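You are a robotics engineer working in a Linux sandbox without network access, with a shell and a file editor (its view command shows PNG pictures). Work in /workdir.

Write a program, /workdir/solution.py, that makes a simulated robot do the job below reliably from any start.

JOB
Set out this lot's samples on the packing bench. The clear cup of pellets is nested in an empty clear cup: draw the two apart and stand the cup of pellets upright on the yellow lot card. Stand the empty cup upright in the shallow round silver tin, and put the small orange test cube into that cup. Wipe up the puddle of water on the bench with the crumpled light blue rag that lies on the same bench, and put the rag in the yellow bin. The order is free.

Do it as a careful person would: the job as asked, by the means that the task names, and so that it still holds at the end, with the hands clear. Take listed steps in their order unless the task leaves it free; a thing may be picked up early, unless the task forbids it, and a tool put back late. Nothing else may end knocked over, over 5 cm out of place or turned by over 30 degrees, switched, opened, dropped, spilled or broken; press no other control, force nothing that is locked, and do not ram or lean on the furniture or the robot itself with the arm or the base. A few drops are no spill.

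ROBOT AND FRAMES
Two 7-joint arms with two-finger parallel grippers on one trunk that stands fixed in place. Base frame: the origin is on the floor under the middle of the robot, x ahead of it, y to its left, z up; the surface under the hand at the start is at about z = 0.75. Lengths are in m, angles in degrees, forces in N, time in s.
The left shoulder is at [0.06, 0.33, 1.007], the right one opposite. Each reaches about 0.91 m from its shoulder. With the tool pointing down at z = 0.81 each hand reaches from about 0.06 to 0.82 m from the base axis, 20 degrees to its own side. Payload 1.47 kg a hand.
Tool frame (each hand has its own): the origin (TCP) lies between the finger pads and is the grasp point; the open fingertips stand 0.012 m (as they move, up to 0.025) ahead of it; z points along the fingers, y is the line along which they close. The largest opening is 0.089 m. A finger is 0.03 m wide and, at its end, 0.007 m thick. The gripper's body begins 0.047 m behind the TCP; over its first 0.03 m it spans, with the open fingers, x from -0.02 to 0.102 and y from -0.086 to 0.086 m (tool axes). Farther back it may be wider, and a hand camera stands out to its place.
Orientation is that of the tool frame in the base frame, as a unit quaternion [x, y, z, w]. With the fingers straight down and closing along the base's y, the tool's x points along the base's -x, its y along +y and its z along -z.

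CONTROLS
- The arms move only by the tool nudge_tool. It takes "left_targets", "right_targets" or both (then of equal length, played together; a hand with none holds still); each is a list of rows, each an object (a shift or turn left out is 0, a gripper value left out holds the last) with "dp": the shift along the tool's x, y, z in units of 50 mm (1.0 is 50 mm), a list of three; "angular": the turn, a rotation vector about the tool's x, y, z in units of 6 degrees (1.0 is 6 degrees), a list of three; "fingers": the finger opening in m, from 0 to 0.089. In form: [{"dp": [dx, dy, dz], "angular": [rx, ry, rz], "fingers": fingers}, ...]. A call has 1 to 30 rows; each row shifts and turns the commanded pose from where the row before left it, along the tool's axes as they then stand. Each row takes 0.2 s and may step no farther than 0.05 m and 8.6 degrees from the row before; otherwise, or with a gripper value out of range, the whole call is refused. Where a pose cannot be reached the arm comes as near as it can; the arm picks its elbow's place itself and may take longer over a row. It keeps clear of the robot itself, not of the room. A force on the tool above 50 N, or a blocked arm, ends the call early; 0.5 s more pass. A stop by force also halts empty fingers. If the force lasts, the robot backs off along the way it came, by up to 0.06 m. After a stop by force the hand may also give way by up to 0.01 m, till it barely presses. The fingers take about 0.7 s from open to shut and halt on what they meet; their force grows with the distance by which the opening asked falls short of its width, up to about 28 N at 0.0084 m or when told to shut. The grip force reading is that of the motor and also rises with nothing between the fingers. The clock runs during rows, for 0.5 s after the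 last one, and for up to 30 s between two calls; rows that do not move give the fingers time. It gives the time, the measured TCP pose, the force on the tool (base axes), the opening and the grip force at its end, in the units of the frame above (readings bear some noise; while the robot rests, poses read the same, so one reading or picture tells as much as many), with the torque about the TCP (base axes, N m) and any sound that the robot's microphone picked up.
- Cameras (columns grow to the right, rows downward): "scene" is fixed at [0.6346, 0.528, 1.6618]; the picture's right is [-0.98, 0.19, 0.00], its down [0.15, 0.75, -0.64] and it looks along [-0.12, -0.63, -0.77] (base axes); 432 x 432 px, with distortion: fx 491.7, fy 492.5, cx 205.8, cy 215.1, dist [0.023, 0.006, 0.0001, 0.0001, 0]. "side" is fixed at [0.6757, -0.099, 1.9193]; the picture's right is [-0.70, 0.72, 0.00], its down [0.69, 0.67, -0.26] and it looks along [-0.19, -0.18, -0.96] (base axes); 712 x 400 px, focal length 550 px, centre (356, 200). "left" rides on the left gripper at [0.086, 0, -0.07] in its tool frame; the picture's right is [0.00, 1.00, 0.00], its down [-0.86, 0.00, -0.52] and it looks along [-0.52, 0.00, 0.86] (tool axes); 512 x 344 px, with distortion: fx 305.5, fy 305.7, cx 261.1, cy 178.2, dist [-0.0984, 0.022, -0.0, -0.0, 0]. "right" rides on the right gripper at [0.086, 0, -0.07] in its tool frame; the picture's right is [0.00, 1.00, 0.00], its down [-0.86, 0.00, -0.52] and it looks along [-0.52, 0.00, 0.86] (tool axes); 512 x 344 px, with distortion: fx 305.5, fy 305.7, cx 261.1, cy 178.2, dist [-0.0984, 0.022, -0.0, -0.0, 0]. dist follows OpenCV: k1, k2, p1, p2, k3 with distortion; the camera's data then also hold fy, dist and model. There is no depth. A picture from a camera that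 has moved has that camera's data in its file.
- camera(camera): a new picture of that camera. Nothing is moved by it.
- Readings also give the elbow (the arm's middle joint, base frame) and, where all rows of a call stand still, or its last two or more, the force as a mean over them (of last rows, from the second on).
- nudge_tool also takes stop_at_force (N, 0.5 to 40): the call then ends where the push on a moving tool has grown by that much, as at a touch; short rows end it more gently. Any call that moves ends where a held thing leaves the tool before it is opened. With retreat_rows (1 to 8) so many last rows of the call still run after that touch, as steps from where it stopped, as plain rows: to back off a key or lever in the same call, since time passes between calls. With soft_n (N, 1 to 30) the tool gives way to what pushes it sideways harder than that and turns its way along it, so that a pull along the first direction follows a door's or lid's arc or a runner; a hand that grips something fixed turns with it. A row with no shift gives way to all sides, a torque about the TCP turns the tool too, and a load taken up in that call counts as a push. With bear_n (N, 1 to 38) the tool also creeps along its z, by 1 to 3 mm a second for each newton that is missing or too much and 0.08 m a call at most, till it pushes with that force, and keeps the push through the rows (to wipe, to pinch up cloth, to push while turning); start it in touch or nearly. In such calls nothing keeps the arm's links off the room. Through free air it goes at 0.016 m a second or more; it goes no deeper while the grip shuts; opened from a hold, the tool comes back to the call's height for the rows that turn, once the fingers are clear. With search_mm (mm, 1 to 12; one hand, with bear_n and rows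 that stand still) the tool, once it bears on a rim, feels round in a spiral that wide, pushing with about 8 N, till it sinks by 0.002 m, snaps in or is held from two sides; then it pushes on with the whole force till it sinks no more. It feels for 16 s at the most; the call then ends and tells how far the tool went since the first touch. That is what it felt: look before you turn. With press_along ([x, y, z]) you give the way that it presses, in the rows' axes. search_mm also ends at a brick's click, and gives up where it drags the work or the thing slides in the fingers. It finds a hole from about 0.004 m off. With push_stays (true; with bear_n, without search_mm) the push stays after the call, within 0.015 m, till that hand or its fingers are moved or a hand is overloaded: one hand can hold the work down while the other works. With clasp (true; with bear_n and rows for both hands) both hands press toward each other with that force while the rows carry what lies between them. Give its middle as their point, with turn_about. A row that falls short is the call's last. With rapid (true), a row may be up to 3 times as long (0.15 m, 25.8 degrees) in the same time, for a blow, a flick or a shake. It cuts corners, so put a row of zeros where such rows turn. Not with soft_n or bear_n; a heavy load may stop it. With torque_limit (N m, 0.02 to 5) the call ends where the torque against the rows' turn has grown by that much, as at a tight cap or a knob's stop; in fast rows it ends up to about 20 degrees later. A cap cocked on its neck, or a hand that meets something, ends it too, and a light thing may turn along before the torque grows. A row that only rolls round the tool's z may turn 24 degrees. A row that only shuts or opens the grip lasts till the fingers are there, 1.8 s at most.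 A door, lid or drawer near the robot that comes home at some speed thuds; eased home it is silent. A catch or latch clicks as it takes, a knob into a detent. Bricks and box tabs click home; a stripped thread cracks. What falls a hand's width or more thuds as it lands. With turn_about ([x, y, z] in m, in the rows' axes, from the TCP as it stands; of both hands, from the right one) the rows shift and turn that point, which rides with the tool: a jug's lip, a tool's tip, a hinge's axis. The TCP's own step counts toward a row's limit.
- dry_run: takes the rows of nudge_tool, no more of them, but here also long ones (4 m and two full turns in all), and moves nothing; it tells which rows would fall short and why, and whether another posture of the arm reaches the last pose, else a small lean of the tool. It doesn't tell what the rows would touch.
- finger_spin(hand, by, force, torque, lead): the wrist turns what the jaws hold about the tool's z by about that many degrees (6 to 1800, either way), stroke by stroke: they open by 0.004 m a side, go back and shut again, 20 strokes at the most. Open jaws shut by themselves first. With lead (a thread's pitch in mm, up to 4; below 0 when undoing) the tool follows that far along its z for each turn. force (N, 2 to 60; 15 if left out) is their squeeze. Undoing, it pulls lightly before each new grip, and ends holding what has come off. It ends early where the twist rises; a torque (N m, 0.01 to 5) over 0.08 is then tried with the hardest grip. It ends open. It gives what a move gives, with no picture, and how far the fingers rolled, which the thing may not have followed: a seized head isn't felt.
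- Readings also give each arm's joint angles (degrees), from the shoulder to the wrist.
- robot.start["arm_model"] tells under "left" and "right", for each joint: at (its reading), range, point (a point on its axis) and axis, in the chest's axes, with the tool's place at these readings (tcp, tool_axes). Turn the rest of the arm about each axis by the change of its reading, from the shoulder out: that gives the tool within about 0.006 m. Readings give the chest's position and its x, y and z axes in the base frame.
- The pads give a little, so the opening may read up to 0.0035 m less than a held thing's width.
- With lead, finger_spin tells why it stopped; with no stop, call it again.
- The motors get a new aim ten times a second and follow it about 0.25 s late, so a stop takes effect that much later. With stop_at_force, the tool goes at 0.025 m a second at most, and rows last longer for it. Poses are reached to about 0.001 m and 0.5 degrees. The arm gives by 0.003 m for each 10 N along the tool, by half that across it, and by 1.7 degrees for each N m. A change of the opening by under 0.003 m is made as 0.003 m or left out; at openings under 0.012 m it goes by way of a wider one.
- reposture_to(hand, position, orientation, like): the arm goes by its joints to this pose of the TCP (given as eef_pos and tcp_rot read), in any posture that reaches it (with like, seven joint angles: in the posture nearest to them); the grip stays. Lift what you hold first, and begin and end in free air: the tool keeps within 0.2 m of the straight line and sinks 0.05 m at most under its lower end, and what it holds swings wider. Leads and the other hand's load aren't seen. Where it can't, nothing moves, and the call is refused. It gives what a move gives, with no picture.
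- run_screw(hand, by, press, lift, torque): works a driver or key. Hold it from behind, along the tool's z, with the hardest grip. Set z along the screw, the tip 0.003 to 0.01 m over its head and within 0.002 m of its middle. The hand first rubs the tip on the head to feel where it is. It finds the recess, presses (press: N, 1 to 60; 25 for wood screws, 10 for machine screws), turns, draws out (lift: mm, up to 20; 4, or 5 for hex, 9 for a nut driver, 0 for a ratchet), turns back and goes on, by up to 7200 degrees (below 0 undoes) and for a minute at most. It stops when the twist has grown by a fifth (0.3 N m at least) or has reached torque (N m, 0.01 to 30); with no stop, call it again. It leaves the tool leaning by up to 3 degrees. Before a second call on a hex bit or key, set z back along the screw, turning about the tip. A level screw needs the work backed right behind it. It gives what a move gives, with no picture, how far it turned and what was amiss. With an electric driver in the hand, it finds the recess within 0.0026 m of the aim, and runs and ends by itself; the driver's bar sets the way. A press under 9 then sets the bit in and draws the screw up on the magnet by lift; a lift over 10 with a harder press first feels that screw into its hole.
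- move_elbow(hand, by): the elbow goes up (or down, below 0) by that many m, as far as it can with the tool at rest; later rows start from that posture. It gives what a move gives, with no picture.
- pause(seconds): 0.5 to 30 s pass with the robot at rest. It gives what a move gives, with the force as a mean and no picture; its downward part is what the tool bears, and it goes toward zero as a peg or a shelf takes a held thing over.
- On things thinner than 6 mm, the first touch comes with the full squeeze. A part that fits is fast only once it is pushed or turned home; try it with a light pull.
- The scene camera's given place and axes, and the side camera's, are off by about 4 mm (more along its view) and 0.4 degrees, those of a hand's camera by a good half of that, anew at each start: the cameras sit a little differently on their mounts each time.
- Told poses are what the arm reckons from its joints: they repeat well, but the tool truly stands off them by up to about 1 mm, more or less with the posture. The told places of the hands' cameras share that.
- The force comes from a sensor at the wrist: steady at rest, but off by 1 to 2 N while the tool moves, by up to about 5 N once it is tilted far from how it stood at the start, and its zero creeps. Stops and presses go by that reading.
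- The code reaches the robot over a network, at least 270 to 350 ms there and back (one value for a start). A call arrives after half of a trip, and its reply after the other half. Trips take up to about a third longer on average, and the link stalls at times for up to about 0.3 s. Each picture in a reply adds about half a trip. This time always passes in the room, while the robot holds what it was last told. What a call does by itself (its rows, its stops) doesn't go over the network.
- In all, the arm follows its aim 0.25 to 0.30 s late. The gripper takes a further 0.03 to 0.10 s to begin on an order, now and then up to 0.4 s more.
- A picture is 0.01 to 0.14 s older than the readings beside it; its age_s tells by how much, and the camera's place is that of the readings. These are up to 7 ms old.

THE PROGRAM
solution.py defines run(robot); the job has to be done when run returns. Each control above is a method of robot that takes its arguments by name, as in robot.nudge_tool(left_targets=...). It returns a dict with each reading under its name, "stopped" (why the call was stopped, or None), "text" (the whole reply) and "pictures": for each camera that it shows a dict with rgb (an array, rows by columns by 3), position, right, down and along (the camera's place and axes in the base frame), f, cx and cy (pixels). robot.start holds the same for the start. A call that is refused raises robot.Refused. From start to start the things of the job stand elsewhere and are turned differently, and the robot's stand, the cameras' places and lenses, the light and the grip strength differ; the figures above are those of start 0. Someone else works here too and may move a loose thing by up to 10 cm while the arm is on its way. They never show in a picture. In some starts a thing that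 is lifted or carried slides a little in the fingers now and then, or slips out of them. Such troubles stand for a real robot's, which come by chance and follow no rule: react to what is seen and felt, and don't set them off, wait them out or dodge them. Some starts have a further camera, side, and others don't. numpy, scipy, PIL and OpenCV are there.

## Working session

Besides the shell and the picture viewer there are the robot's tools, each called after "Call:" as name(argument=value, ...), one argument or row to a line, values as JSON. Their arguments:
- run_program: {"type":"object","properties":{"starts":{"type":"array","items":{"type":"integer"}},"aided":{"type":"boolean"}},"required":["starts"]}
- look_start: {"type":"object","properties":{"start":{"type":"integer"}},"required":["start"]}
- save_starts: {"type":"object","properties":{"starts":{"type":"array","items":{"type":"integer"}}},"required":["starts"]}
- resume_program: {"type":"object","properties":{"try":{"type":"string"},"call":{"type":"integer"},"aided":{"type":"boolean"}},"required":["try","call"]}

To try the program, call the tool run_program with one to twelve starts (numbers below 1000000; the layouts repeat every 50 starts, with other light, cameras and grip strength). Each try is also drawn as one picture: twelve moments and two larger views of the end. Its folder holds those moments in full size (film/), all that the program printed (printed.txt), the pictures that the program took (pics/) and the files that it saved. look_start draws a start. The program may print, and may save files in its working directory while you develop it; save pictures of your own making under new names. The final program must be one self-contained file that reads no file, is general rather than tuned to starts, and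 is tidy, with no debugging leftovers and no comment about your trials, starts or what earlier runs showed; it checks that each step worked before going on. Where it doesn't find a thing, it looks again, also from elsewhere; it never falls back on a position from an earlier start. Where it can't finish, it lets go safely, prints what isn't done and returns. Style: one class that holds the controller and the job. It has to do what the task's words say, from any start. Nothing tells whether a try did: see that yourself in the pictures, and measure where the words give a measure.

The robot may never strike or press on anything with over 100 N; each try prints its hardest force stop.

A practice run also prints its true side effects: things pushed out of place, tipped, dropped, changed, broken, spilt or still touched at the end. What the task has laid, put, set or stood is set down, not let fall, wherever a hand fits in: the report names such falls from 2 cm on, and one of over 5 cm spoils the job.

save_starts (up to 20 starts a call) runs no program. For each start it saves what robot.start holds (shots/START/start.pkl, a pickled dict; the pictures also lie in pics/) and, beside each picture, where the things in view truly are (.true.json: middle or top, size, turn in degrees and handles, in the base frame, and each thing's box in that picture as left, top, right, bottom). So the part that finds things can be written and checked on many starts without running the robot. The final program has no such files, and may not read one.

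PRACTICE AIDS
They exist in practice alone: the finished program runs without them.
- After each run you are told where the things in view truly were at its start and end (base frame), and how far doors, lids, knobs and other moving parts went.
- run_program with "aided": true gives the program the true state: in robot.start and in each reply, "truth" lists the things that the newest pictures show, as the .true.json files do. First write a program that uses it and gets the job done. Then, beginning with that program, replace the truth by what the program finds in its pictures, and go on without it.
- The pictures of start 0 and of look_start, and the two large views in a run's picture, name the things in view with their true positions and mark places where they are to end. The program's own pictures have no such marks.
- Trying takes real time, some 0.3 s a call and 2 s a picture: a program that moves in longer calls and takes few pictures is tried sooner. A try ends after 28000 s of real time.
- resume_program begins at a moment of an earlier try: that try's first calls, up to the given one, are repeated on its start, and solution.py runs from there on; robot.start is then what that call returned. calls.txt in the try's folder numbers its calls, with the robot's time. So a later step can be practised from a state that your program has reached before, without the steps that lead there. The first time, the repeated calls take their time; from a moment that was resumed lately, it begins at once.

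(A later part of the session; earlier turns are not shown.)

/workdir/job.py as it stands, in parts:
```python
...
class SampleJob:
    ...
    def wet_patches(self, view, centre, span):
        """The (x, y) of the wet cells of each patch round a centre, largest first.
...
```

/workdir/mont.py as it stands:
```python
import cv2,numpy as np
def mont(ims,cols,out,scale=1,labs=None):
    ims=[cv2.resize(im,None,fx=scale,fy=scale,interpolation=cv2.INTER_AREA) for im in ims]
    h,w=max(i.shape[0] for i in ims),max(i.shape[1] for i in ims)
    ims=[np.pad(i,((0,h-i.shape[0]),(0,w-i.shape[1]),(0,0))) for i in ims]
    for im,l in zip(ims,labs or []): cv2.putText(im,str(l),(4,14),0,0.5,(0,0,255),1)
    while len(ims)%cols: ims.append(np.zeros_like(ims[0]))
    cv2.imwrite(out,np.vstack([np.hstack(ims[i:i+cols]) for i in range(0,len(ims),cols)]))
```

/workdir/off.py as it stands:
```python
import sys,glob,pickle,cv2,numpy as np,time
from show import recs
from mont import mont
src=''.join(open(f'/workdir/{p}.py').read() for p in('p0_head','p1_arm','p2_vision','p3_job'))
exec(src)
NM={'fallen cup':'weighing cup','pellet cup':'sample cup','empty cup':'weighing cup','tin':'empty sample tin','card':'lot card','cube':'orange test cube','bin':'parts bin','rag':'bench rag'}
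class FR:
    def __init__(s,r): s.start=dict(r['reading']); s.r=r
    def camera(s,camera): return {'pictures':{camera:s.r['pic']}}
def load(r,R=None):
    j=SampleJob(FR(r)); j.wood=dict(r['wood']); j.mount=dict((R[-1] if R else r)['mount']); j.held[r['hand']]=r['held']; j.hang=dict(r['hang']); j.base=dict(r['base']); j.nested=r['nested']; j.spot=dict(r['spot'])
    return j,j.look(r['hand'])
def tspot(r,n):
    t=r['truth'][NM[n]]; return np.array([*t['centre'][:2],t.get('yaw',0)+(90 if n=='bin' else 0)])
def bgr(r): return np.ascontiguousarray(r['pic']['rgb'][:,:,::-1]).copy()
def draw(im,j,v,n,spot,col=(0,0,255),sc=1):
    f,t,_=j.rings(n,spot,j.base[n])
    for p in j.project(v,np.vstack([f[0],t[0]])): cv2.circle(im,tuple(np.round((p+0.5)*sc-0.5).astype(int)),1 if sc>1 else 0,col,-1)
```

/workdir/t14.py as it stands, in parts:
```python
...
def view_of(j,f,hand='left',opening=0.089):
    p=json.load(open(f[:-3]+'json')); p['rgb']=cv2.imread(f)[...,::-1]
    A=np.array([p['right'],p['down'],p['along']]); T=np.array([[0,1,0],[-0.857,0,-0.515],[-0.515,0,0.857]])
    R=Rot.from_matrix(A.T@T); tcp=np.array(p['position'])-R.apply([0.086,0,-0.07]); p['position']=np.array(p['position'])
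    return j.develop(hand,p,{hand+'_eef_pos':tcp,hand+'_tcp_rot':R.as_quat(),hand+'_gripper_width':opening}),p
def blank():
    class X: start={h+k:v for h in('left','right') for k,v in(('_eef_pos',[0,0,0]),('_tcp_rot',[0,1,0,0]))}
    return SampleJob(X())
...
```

View /workdir/v/end_a.png

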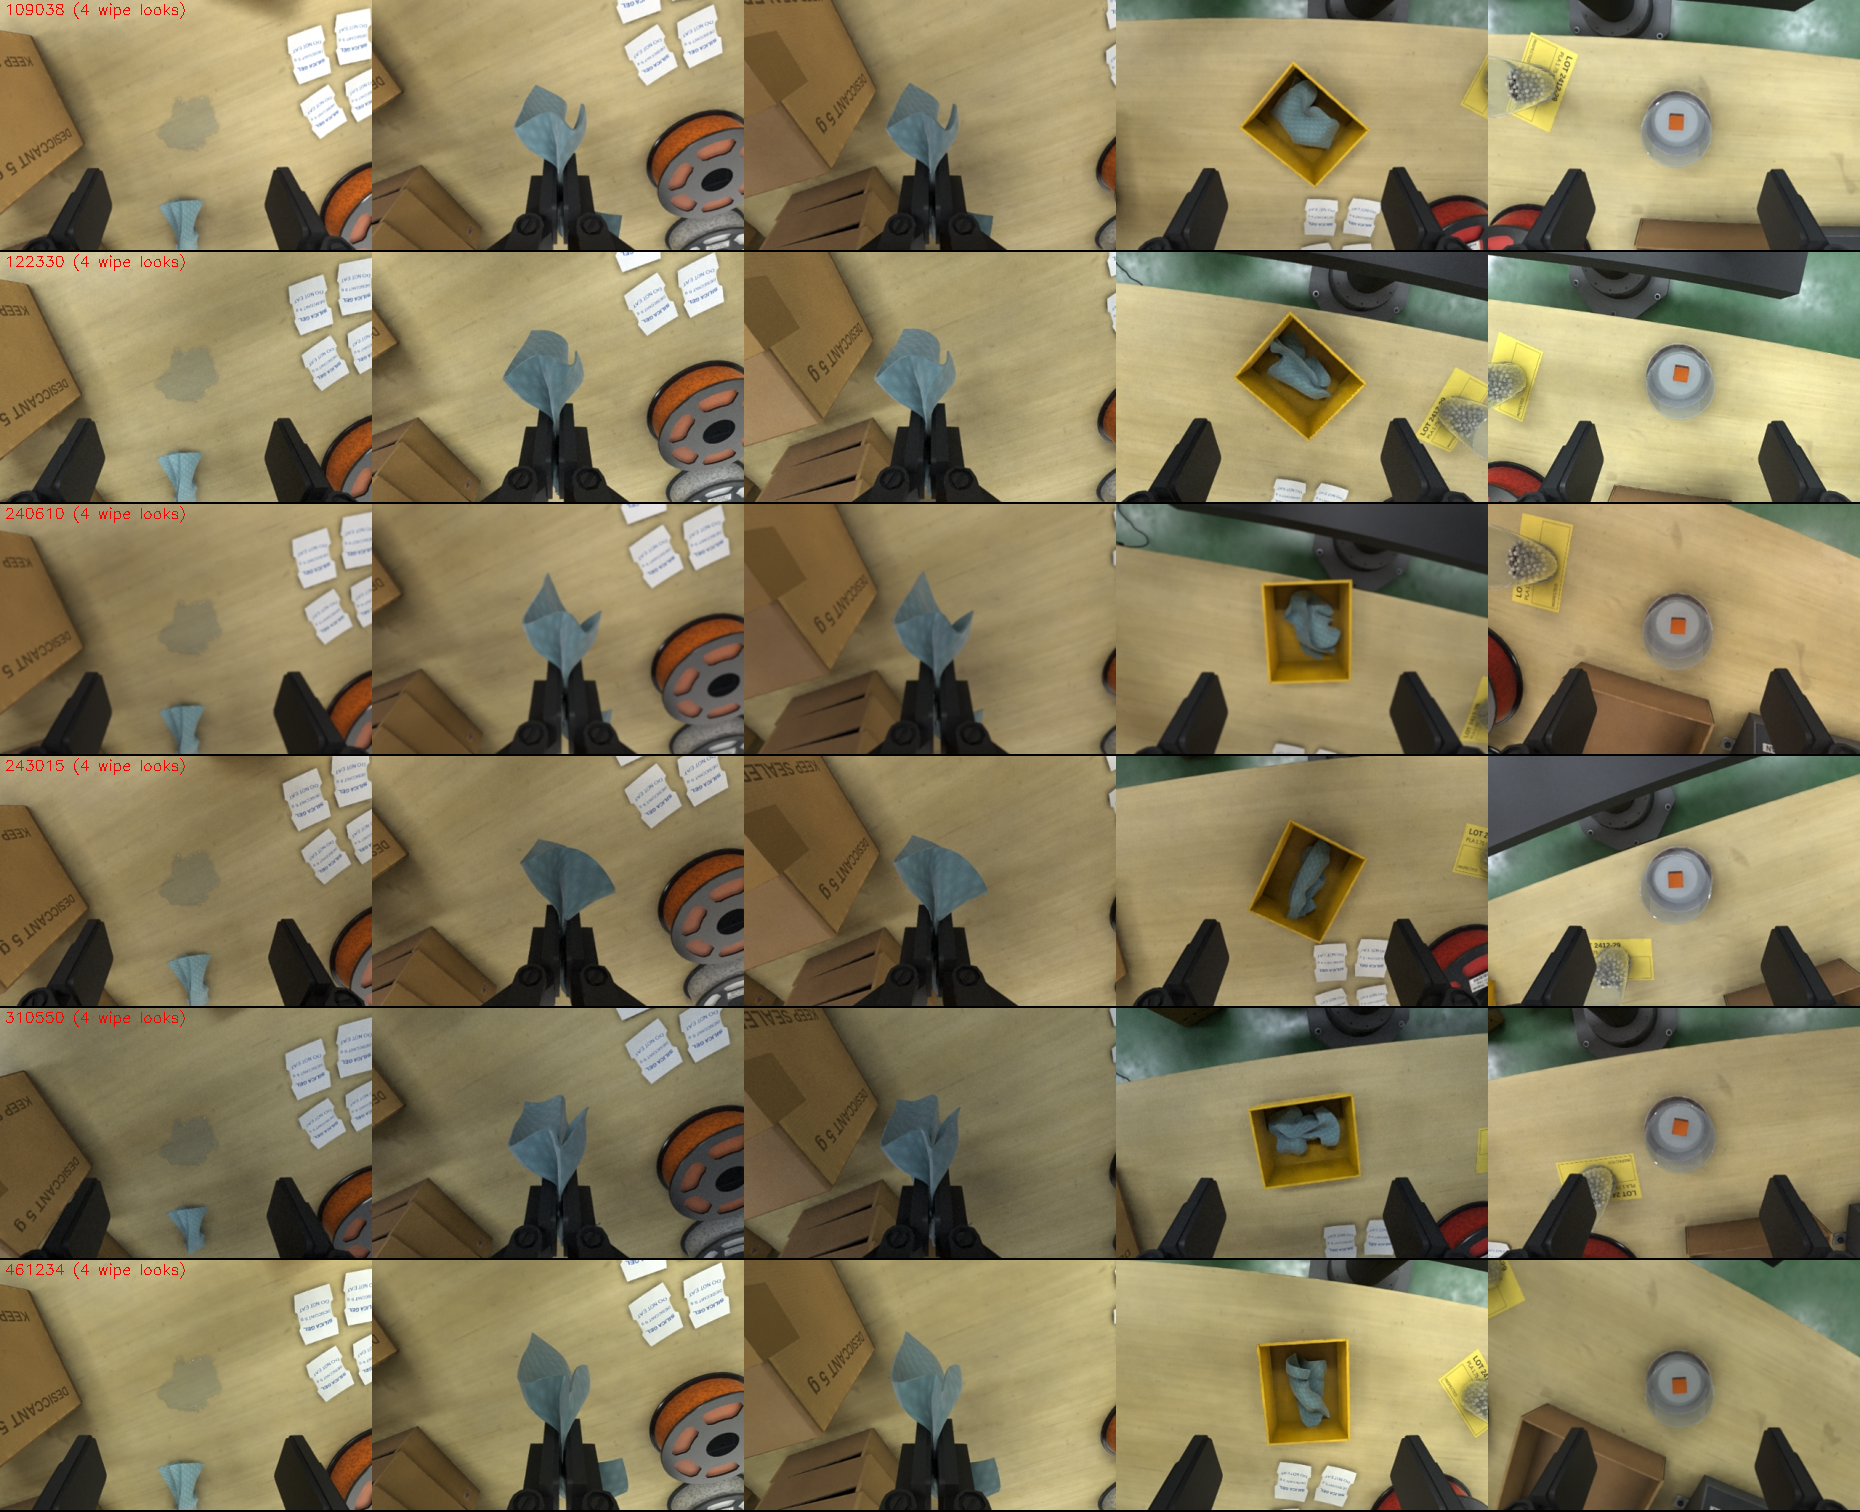

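View /workdir/v/end_b.png

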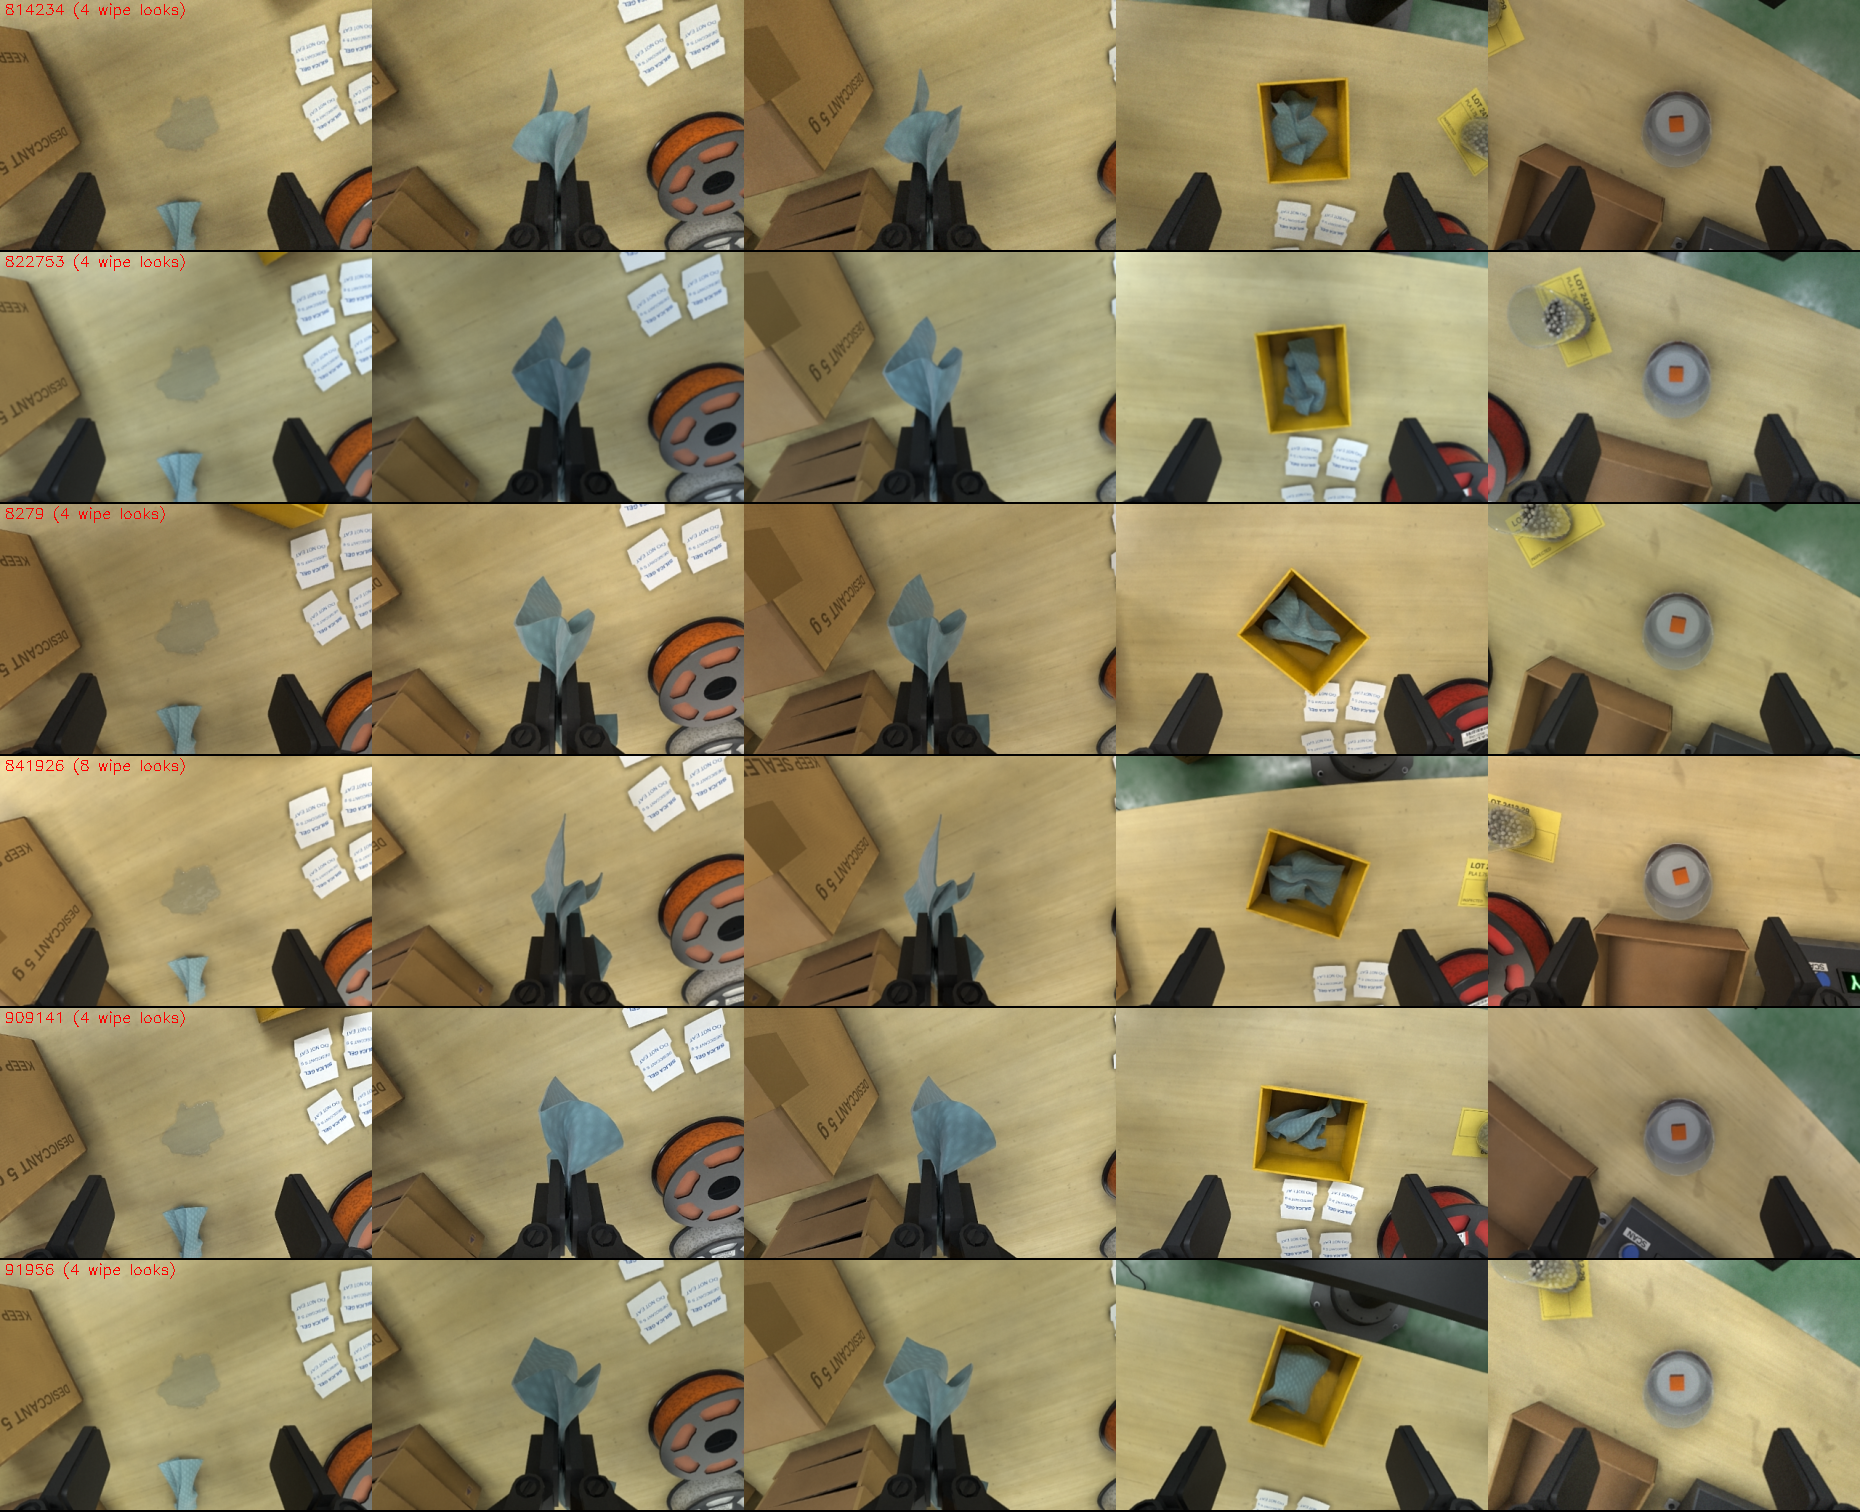

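```bash
cd /workdir && for s in 8279 240610; do grep -n pause runs/030_start$s/calls.txt; ls runs/030_start$s/pics | grep 'left.png' | tr '\n' ' '; echo; done; cat pm.py; python3 - <<'E'
import glob,cv2,numpy as np,re
rows=[]
for s in (8279,240610):
    d=f'runs/030_start{s}'; n=[int(l.split()[0]) for l in open(d+'/calls.txt') if 'pause' in l][0]
    L=[f for f in sorted(glob.glob(d+'/pics/*_left.png'))]
    num=lambda f:int(f.split('/')[-1].split('_')[0])
    a=[f for f in L if num(f)<n][-3:]+[f for f in L if num(f)>n][:1]
    ims=[]
    for f in a:
        im=cv2.resize(cv2.imread(f),(448,301)); cv2.putText(im,f'{s} call {num(f)}',(4,14),0,0.5,(0,0,255),1); ims.append(im)
    rows.append(np.hstack(ims))
import json
d='runs/030_start841926'; R=sorted(glob.glob(d+'/pics/*_right.png')); J=[json.load(open(f[:-3]+'json')) for f in R]
wl=[i for i,j in enumerate(J) if i>3 and j['position'][1]<-0.2 and j['position'][0]>0.38 and abs(j['position'][2]-1.06)<0.004 and abs(j['along'][2]+0.857)<0.01]
ims=[]
for i in (wl[2],wl[3],wl[6],wl[7]):
    im=cv2.resize(cv2.imread(R[i]),(448,301)); cv2.putText(im,'841926 '+R[i].split('/')[-1],(4,14),0,0.5,(0,0,255),1); ims.append(im)
rows.append(np.hstack(ims)); cv2.imwrite('v/retries.png',np.vstack(rows))
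E
```

```text
77:77 132.2 s pause
000_left.png 004_left.png 006_left.png 018_left.png 021_left.png 023_left.png 027_left.png 033_left.png 036_left.png 039_left.png 043_left.png 048_left.png 050_left.png 054_left.png 058_left.png 061_left.png 067_left.png 071_left.png 074_left.png 078_left.png 083_left.png 085_left.png 090_left.png 094_left.png 101_left.png 106_left.png 110_left.png 115_left.png 118_left.png 122_left.png 126_left.png 206_left.png 209_left.png 211_left.png 
72:72 125.0 s pause
000_left.png 004_left.png 006_left.png 018_left.png 021_left.png 024_left.png 026_left.png 032_left.png 035_left.png 038_left.png 042_left.png 047_left.png 049_left.png 053_left.png 056_left.png 059_left.png 064_left.png 069_left.png 072_left.png 076_left.png 081_left.png 083_left.png 088_left.png 091_left.png 096_left.png 100_left.png 103_left.png 108_left.png 111_left.png 114_left.png 118_left.png 199_left.png 201_left.png 203_left.png 
# mont.py rundir cols from to [hand] [max] -> v/show.png
import sys,glob,json,cv2,numpy as np
d=glob.glob('runs/'+sys.argv[1]+'*')[0]; cols,a,b=map(int,sys.argv[2:5]); hand=sys.argv[5] if len(sys.argv)>5 else 'left'
L=[f for f in sorted(glob.glob(d+f'/pics/*_{hand}.png')) if a<=int(f.split('/')[-1].split('_')[0])<=b][:int(sys.argv[6]) if len(sys.argv)>6 else 12]
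ims=[]
for f in L:
    im=cv2.resize(cv2.imread(f),(384,258),interpolation=cv2.INTER_AREA); j=json.load(open(f[:-3]+'json'))
    cv2.putText(im,f.split('/')[-1][:3]+str(np.round(j['position'],3)),(4,14),0,0.5,(0,0,255),1); ims.append(im)
while len(ims)%cols: ims.append(np.zeros_like(ims[0]))
cv2.imwrite('v/show.png',np.vstack([np.hstack(ims[i:i+cols]) for i in range(0,len(ims),cols)]))
```

View /workdir/v/retries.png

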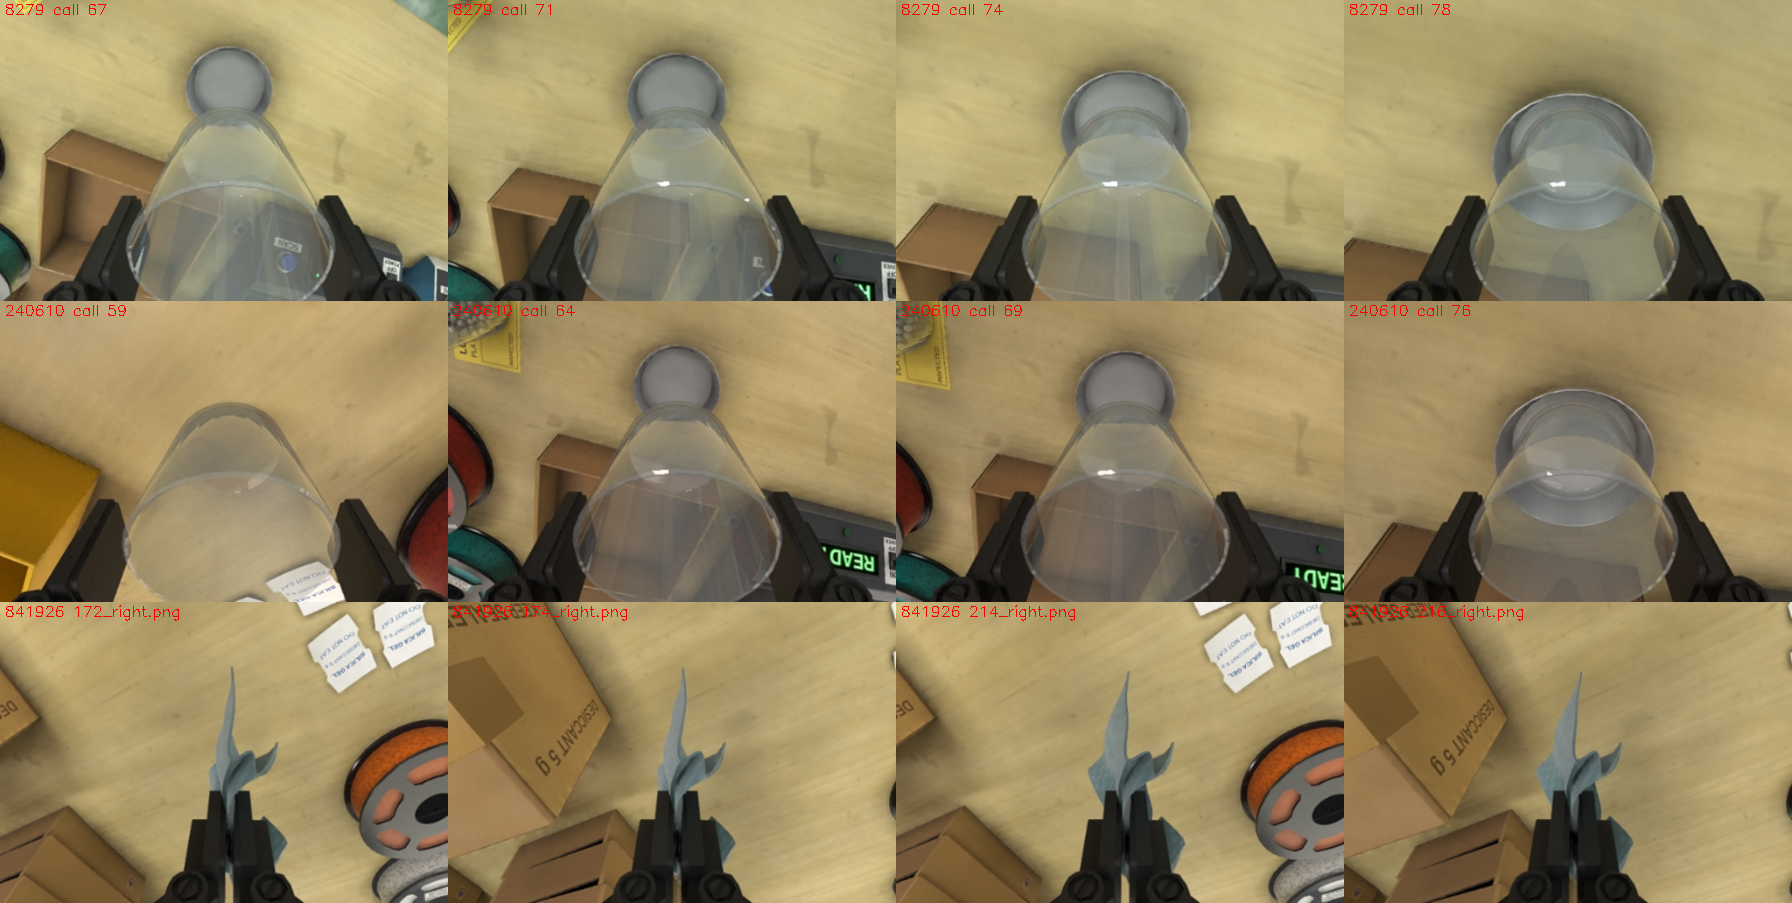

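```bash
cd /workdir && python3 - <<'E'
import glob,cv2,numpy as np,json
rows=[]
for s,ns in ((8279,(85,90,94,101,106)),(240610,(83,88,91,96,100))):
    ims=[]
    for n in ns:
        f=f'runs/030_start{s}/pics/{n:03d}_left.png'; im=cv2.resize(cv2.imread(f),(372,250),interpolation=cv2.INTER_AREA)
        cv2.putText(im,f'{s} #{n} '+str(np.round(json.load(open(f[:-3]+'json'))['position'],3)),(4,14),0,0.45,(0,0,255),1); ims.append(im)
    rows.append(np.hstack(ims))
cv2.imwrite('v/retries2.png',np.vstack(rows))
E
cat > t16.py <<'E'
from t14 import *
j=blank(); d='runs/030_start841926/pics/'
R=sorted(glob.glob(d+'*_right.png')); view_of(j,R[1],'right')
for n in (172,174,214,216):
    v,p=view_of(j,d+'%03d_right.png'%n,'right',0.002)
    print(n,[(len(q),np.round(q.mean(0),3).tolist()) for q in j.wet_patches(v,(0.66,-0.47),0.16)][:6])
E
python3 t16.py
```

```text
172 [(6, [0.652, -0.365])]
174 []
214 []
216 [(4, [0.585, -0.505])]
```

View /workdir/v/retries2.png

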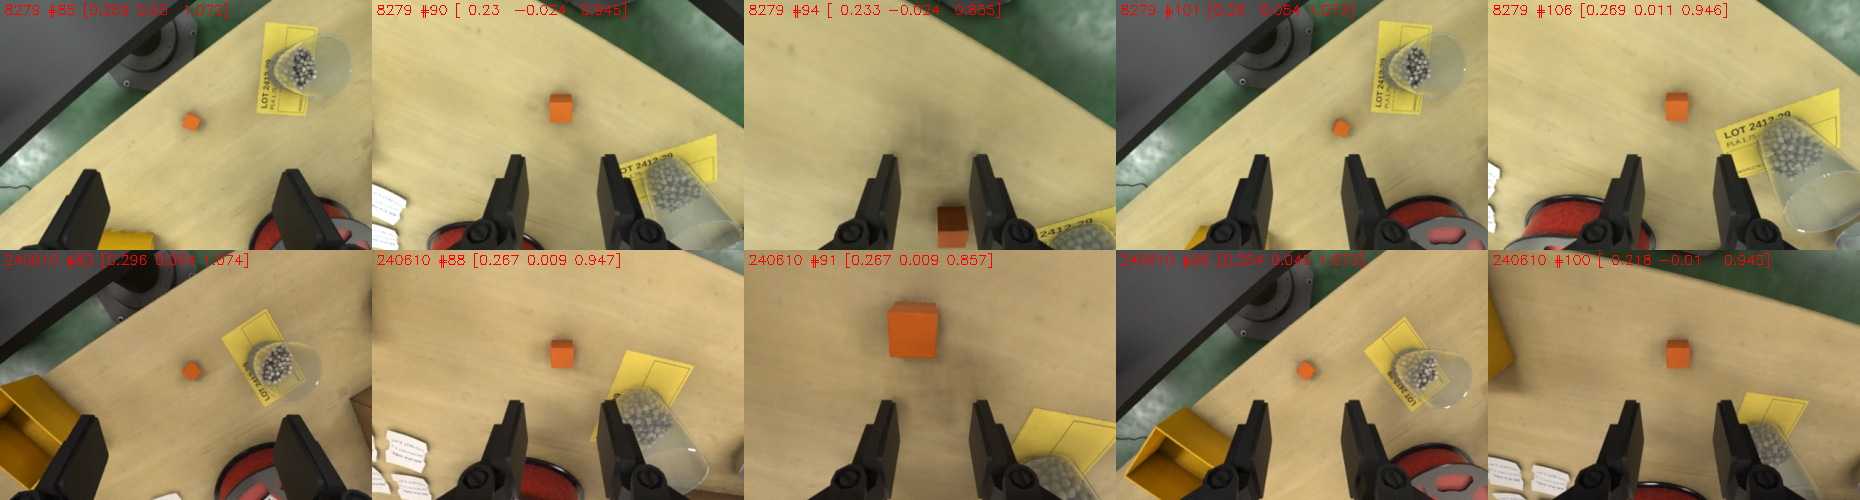

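```bash
cd /workdir && md5sum solution.py bak2/solution.py && grep -n -i -E "truth|pickle|debug|todo|trial|open\(" solution.py; tail -3 solution.py
```

```text
c45741018c288534e5c8550046f896ea  solution.py
c45741018c288534e5c8550046f896ea  bak2/solution.py

def run(robot):
    SampleJob(robot).run()
```

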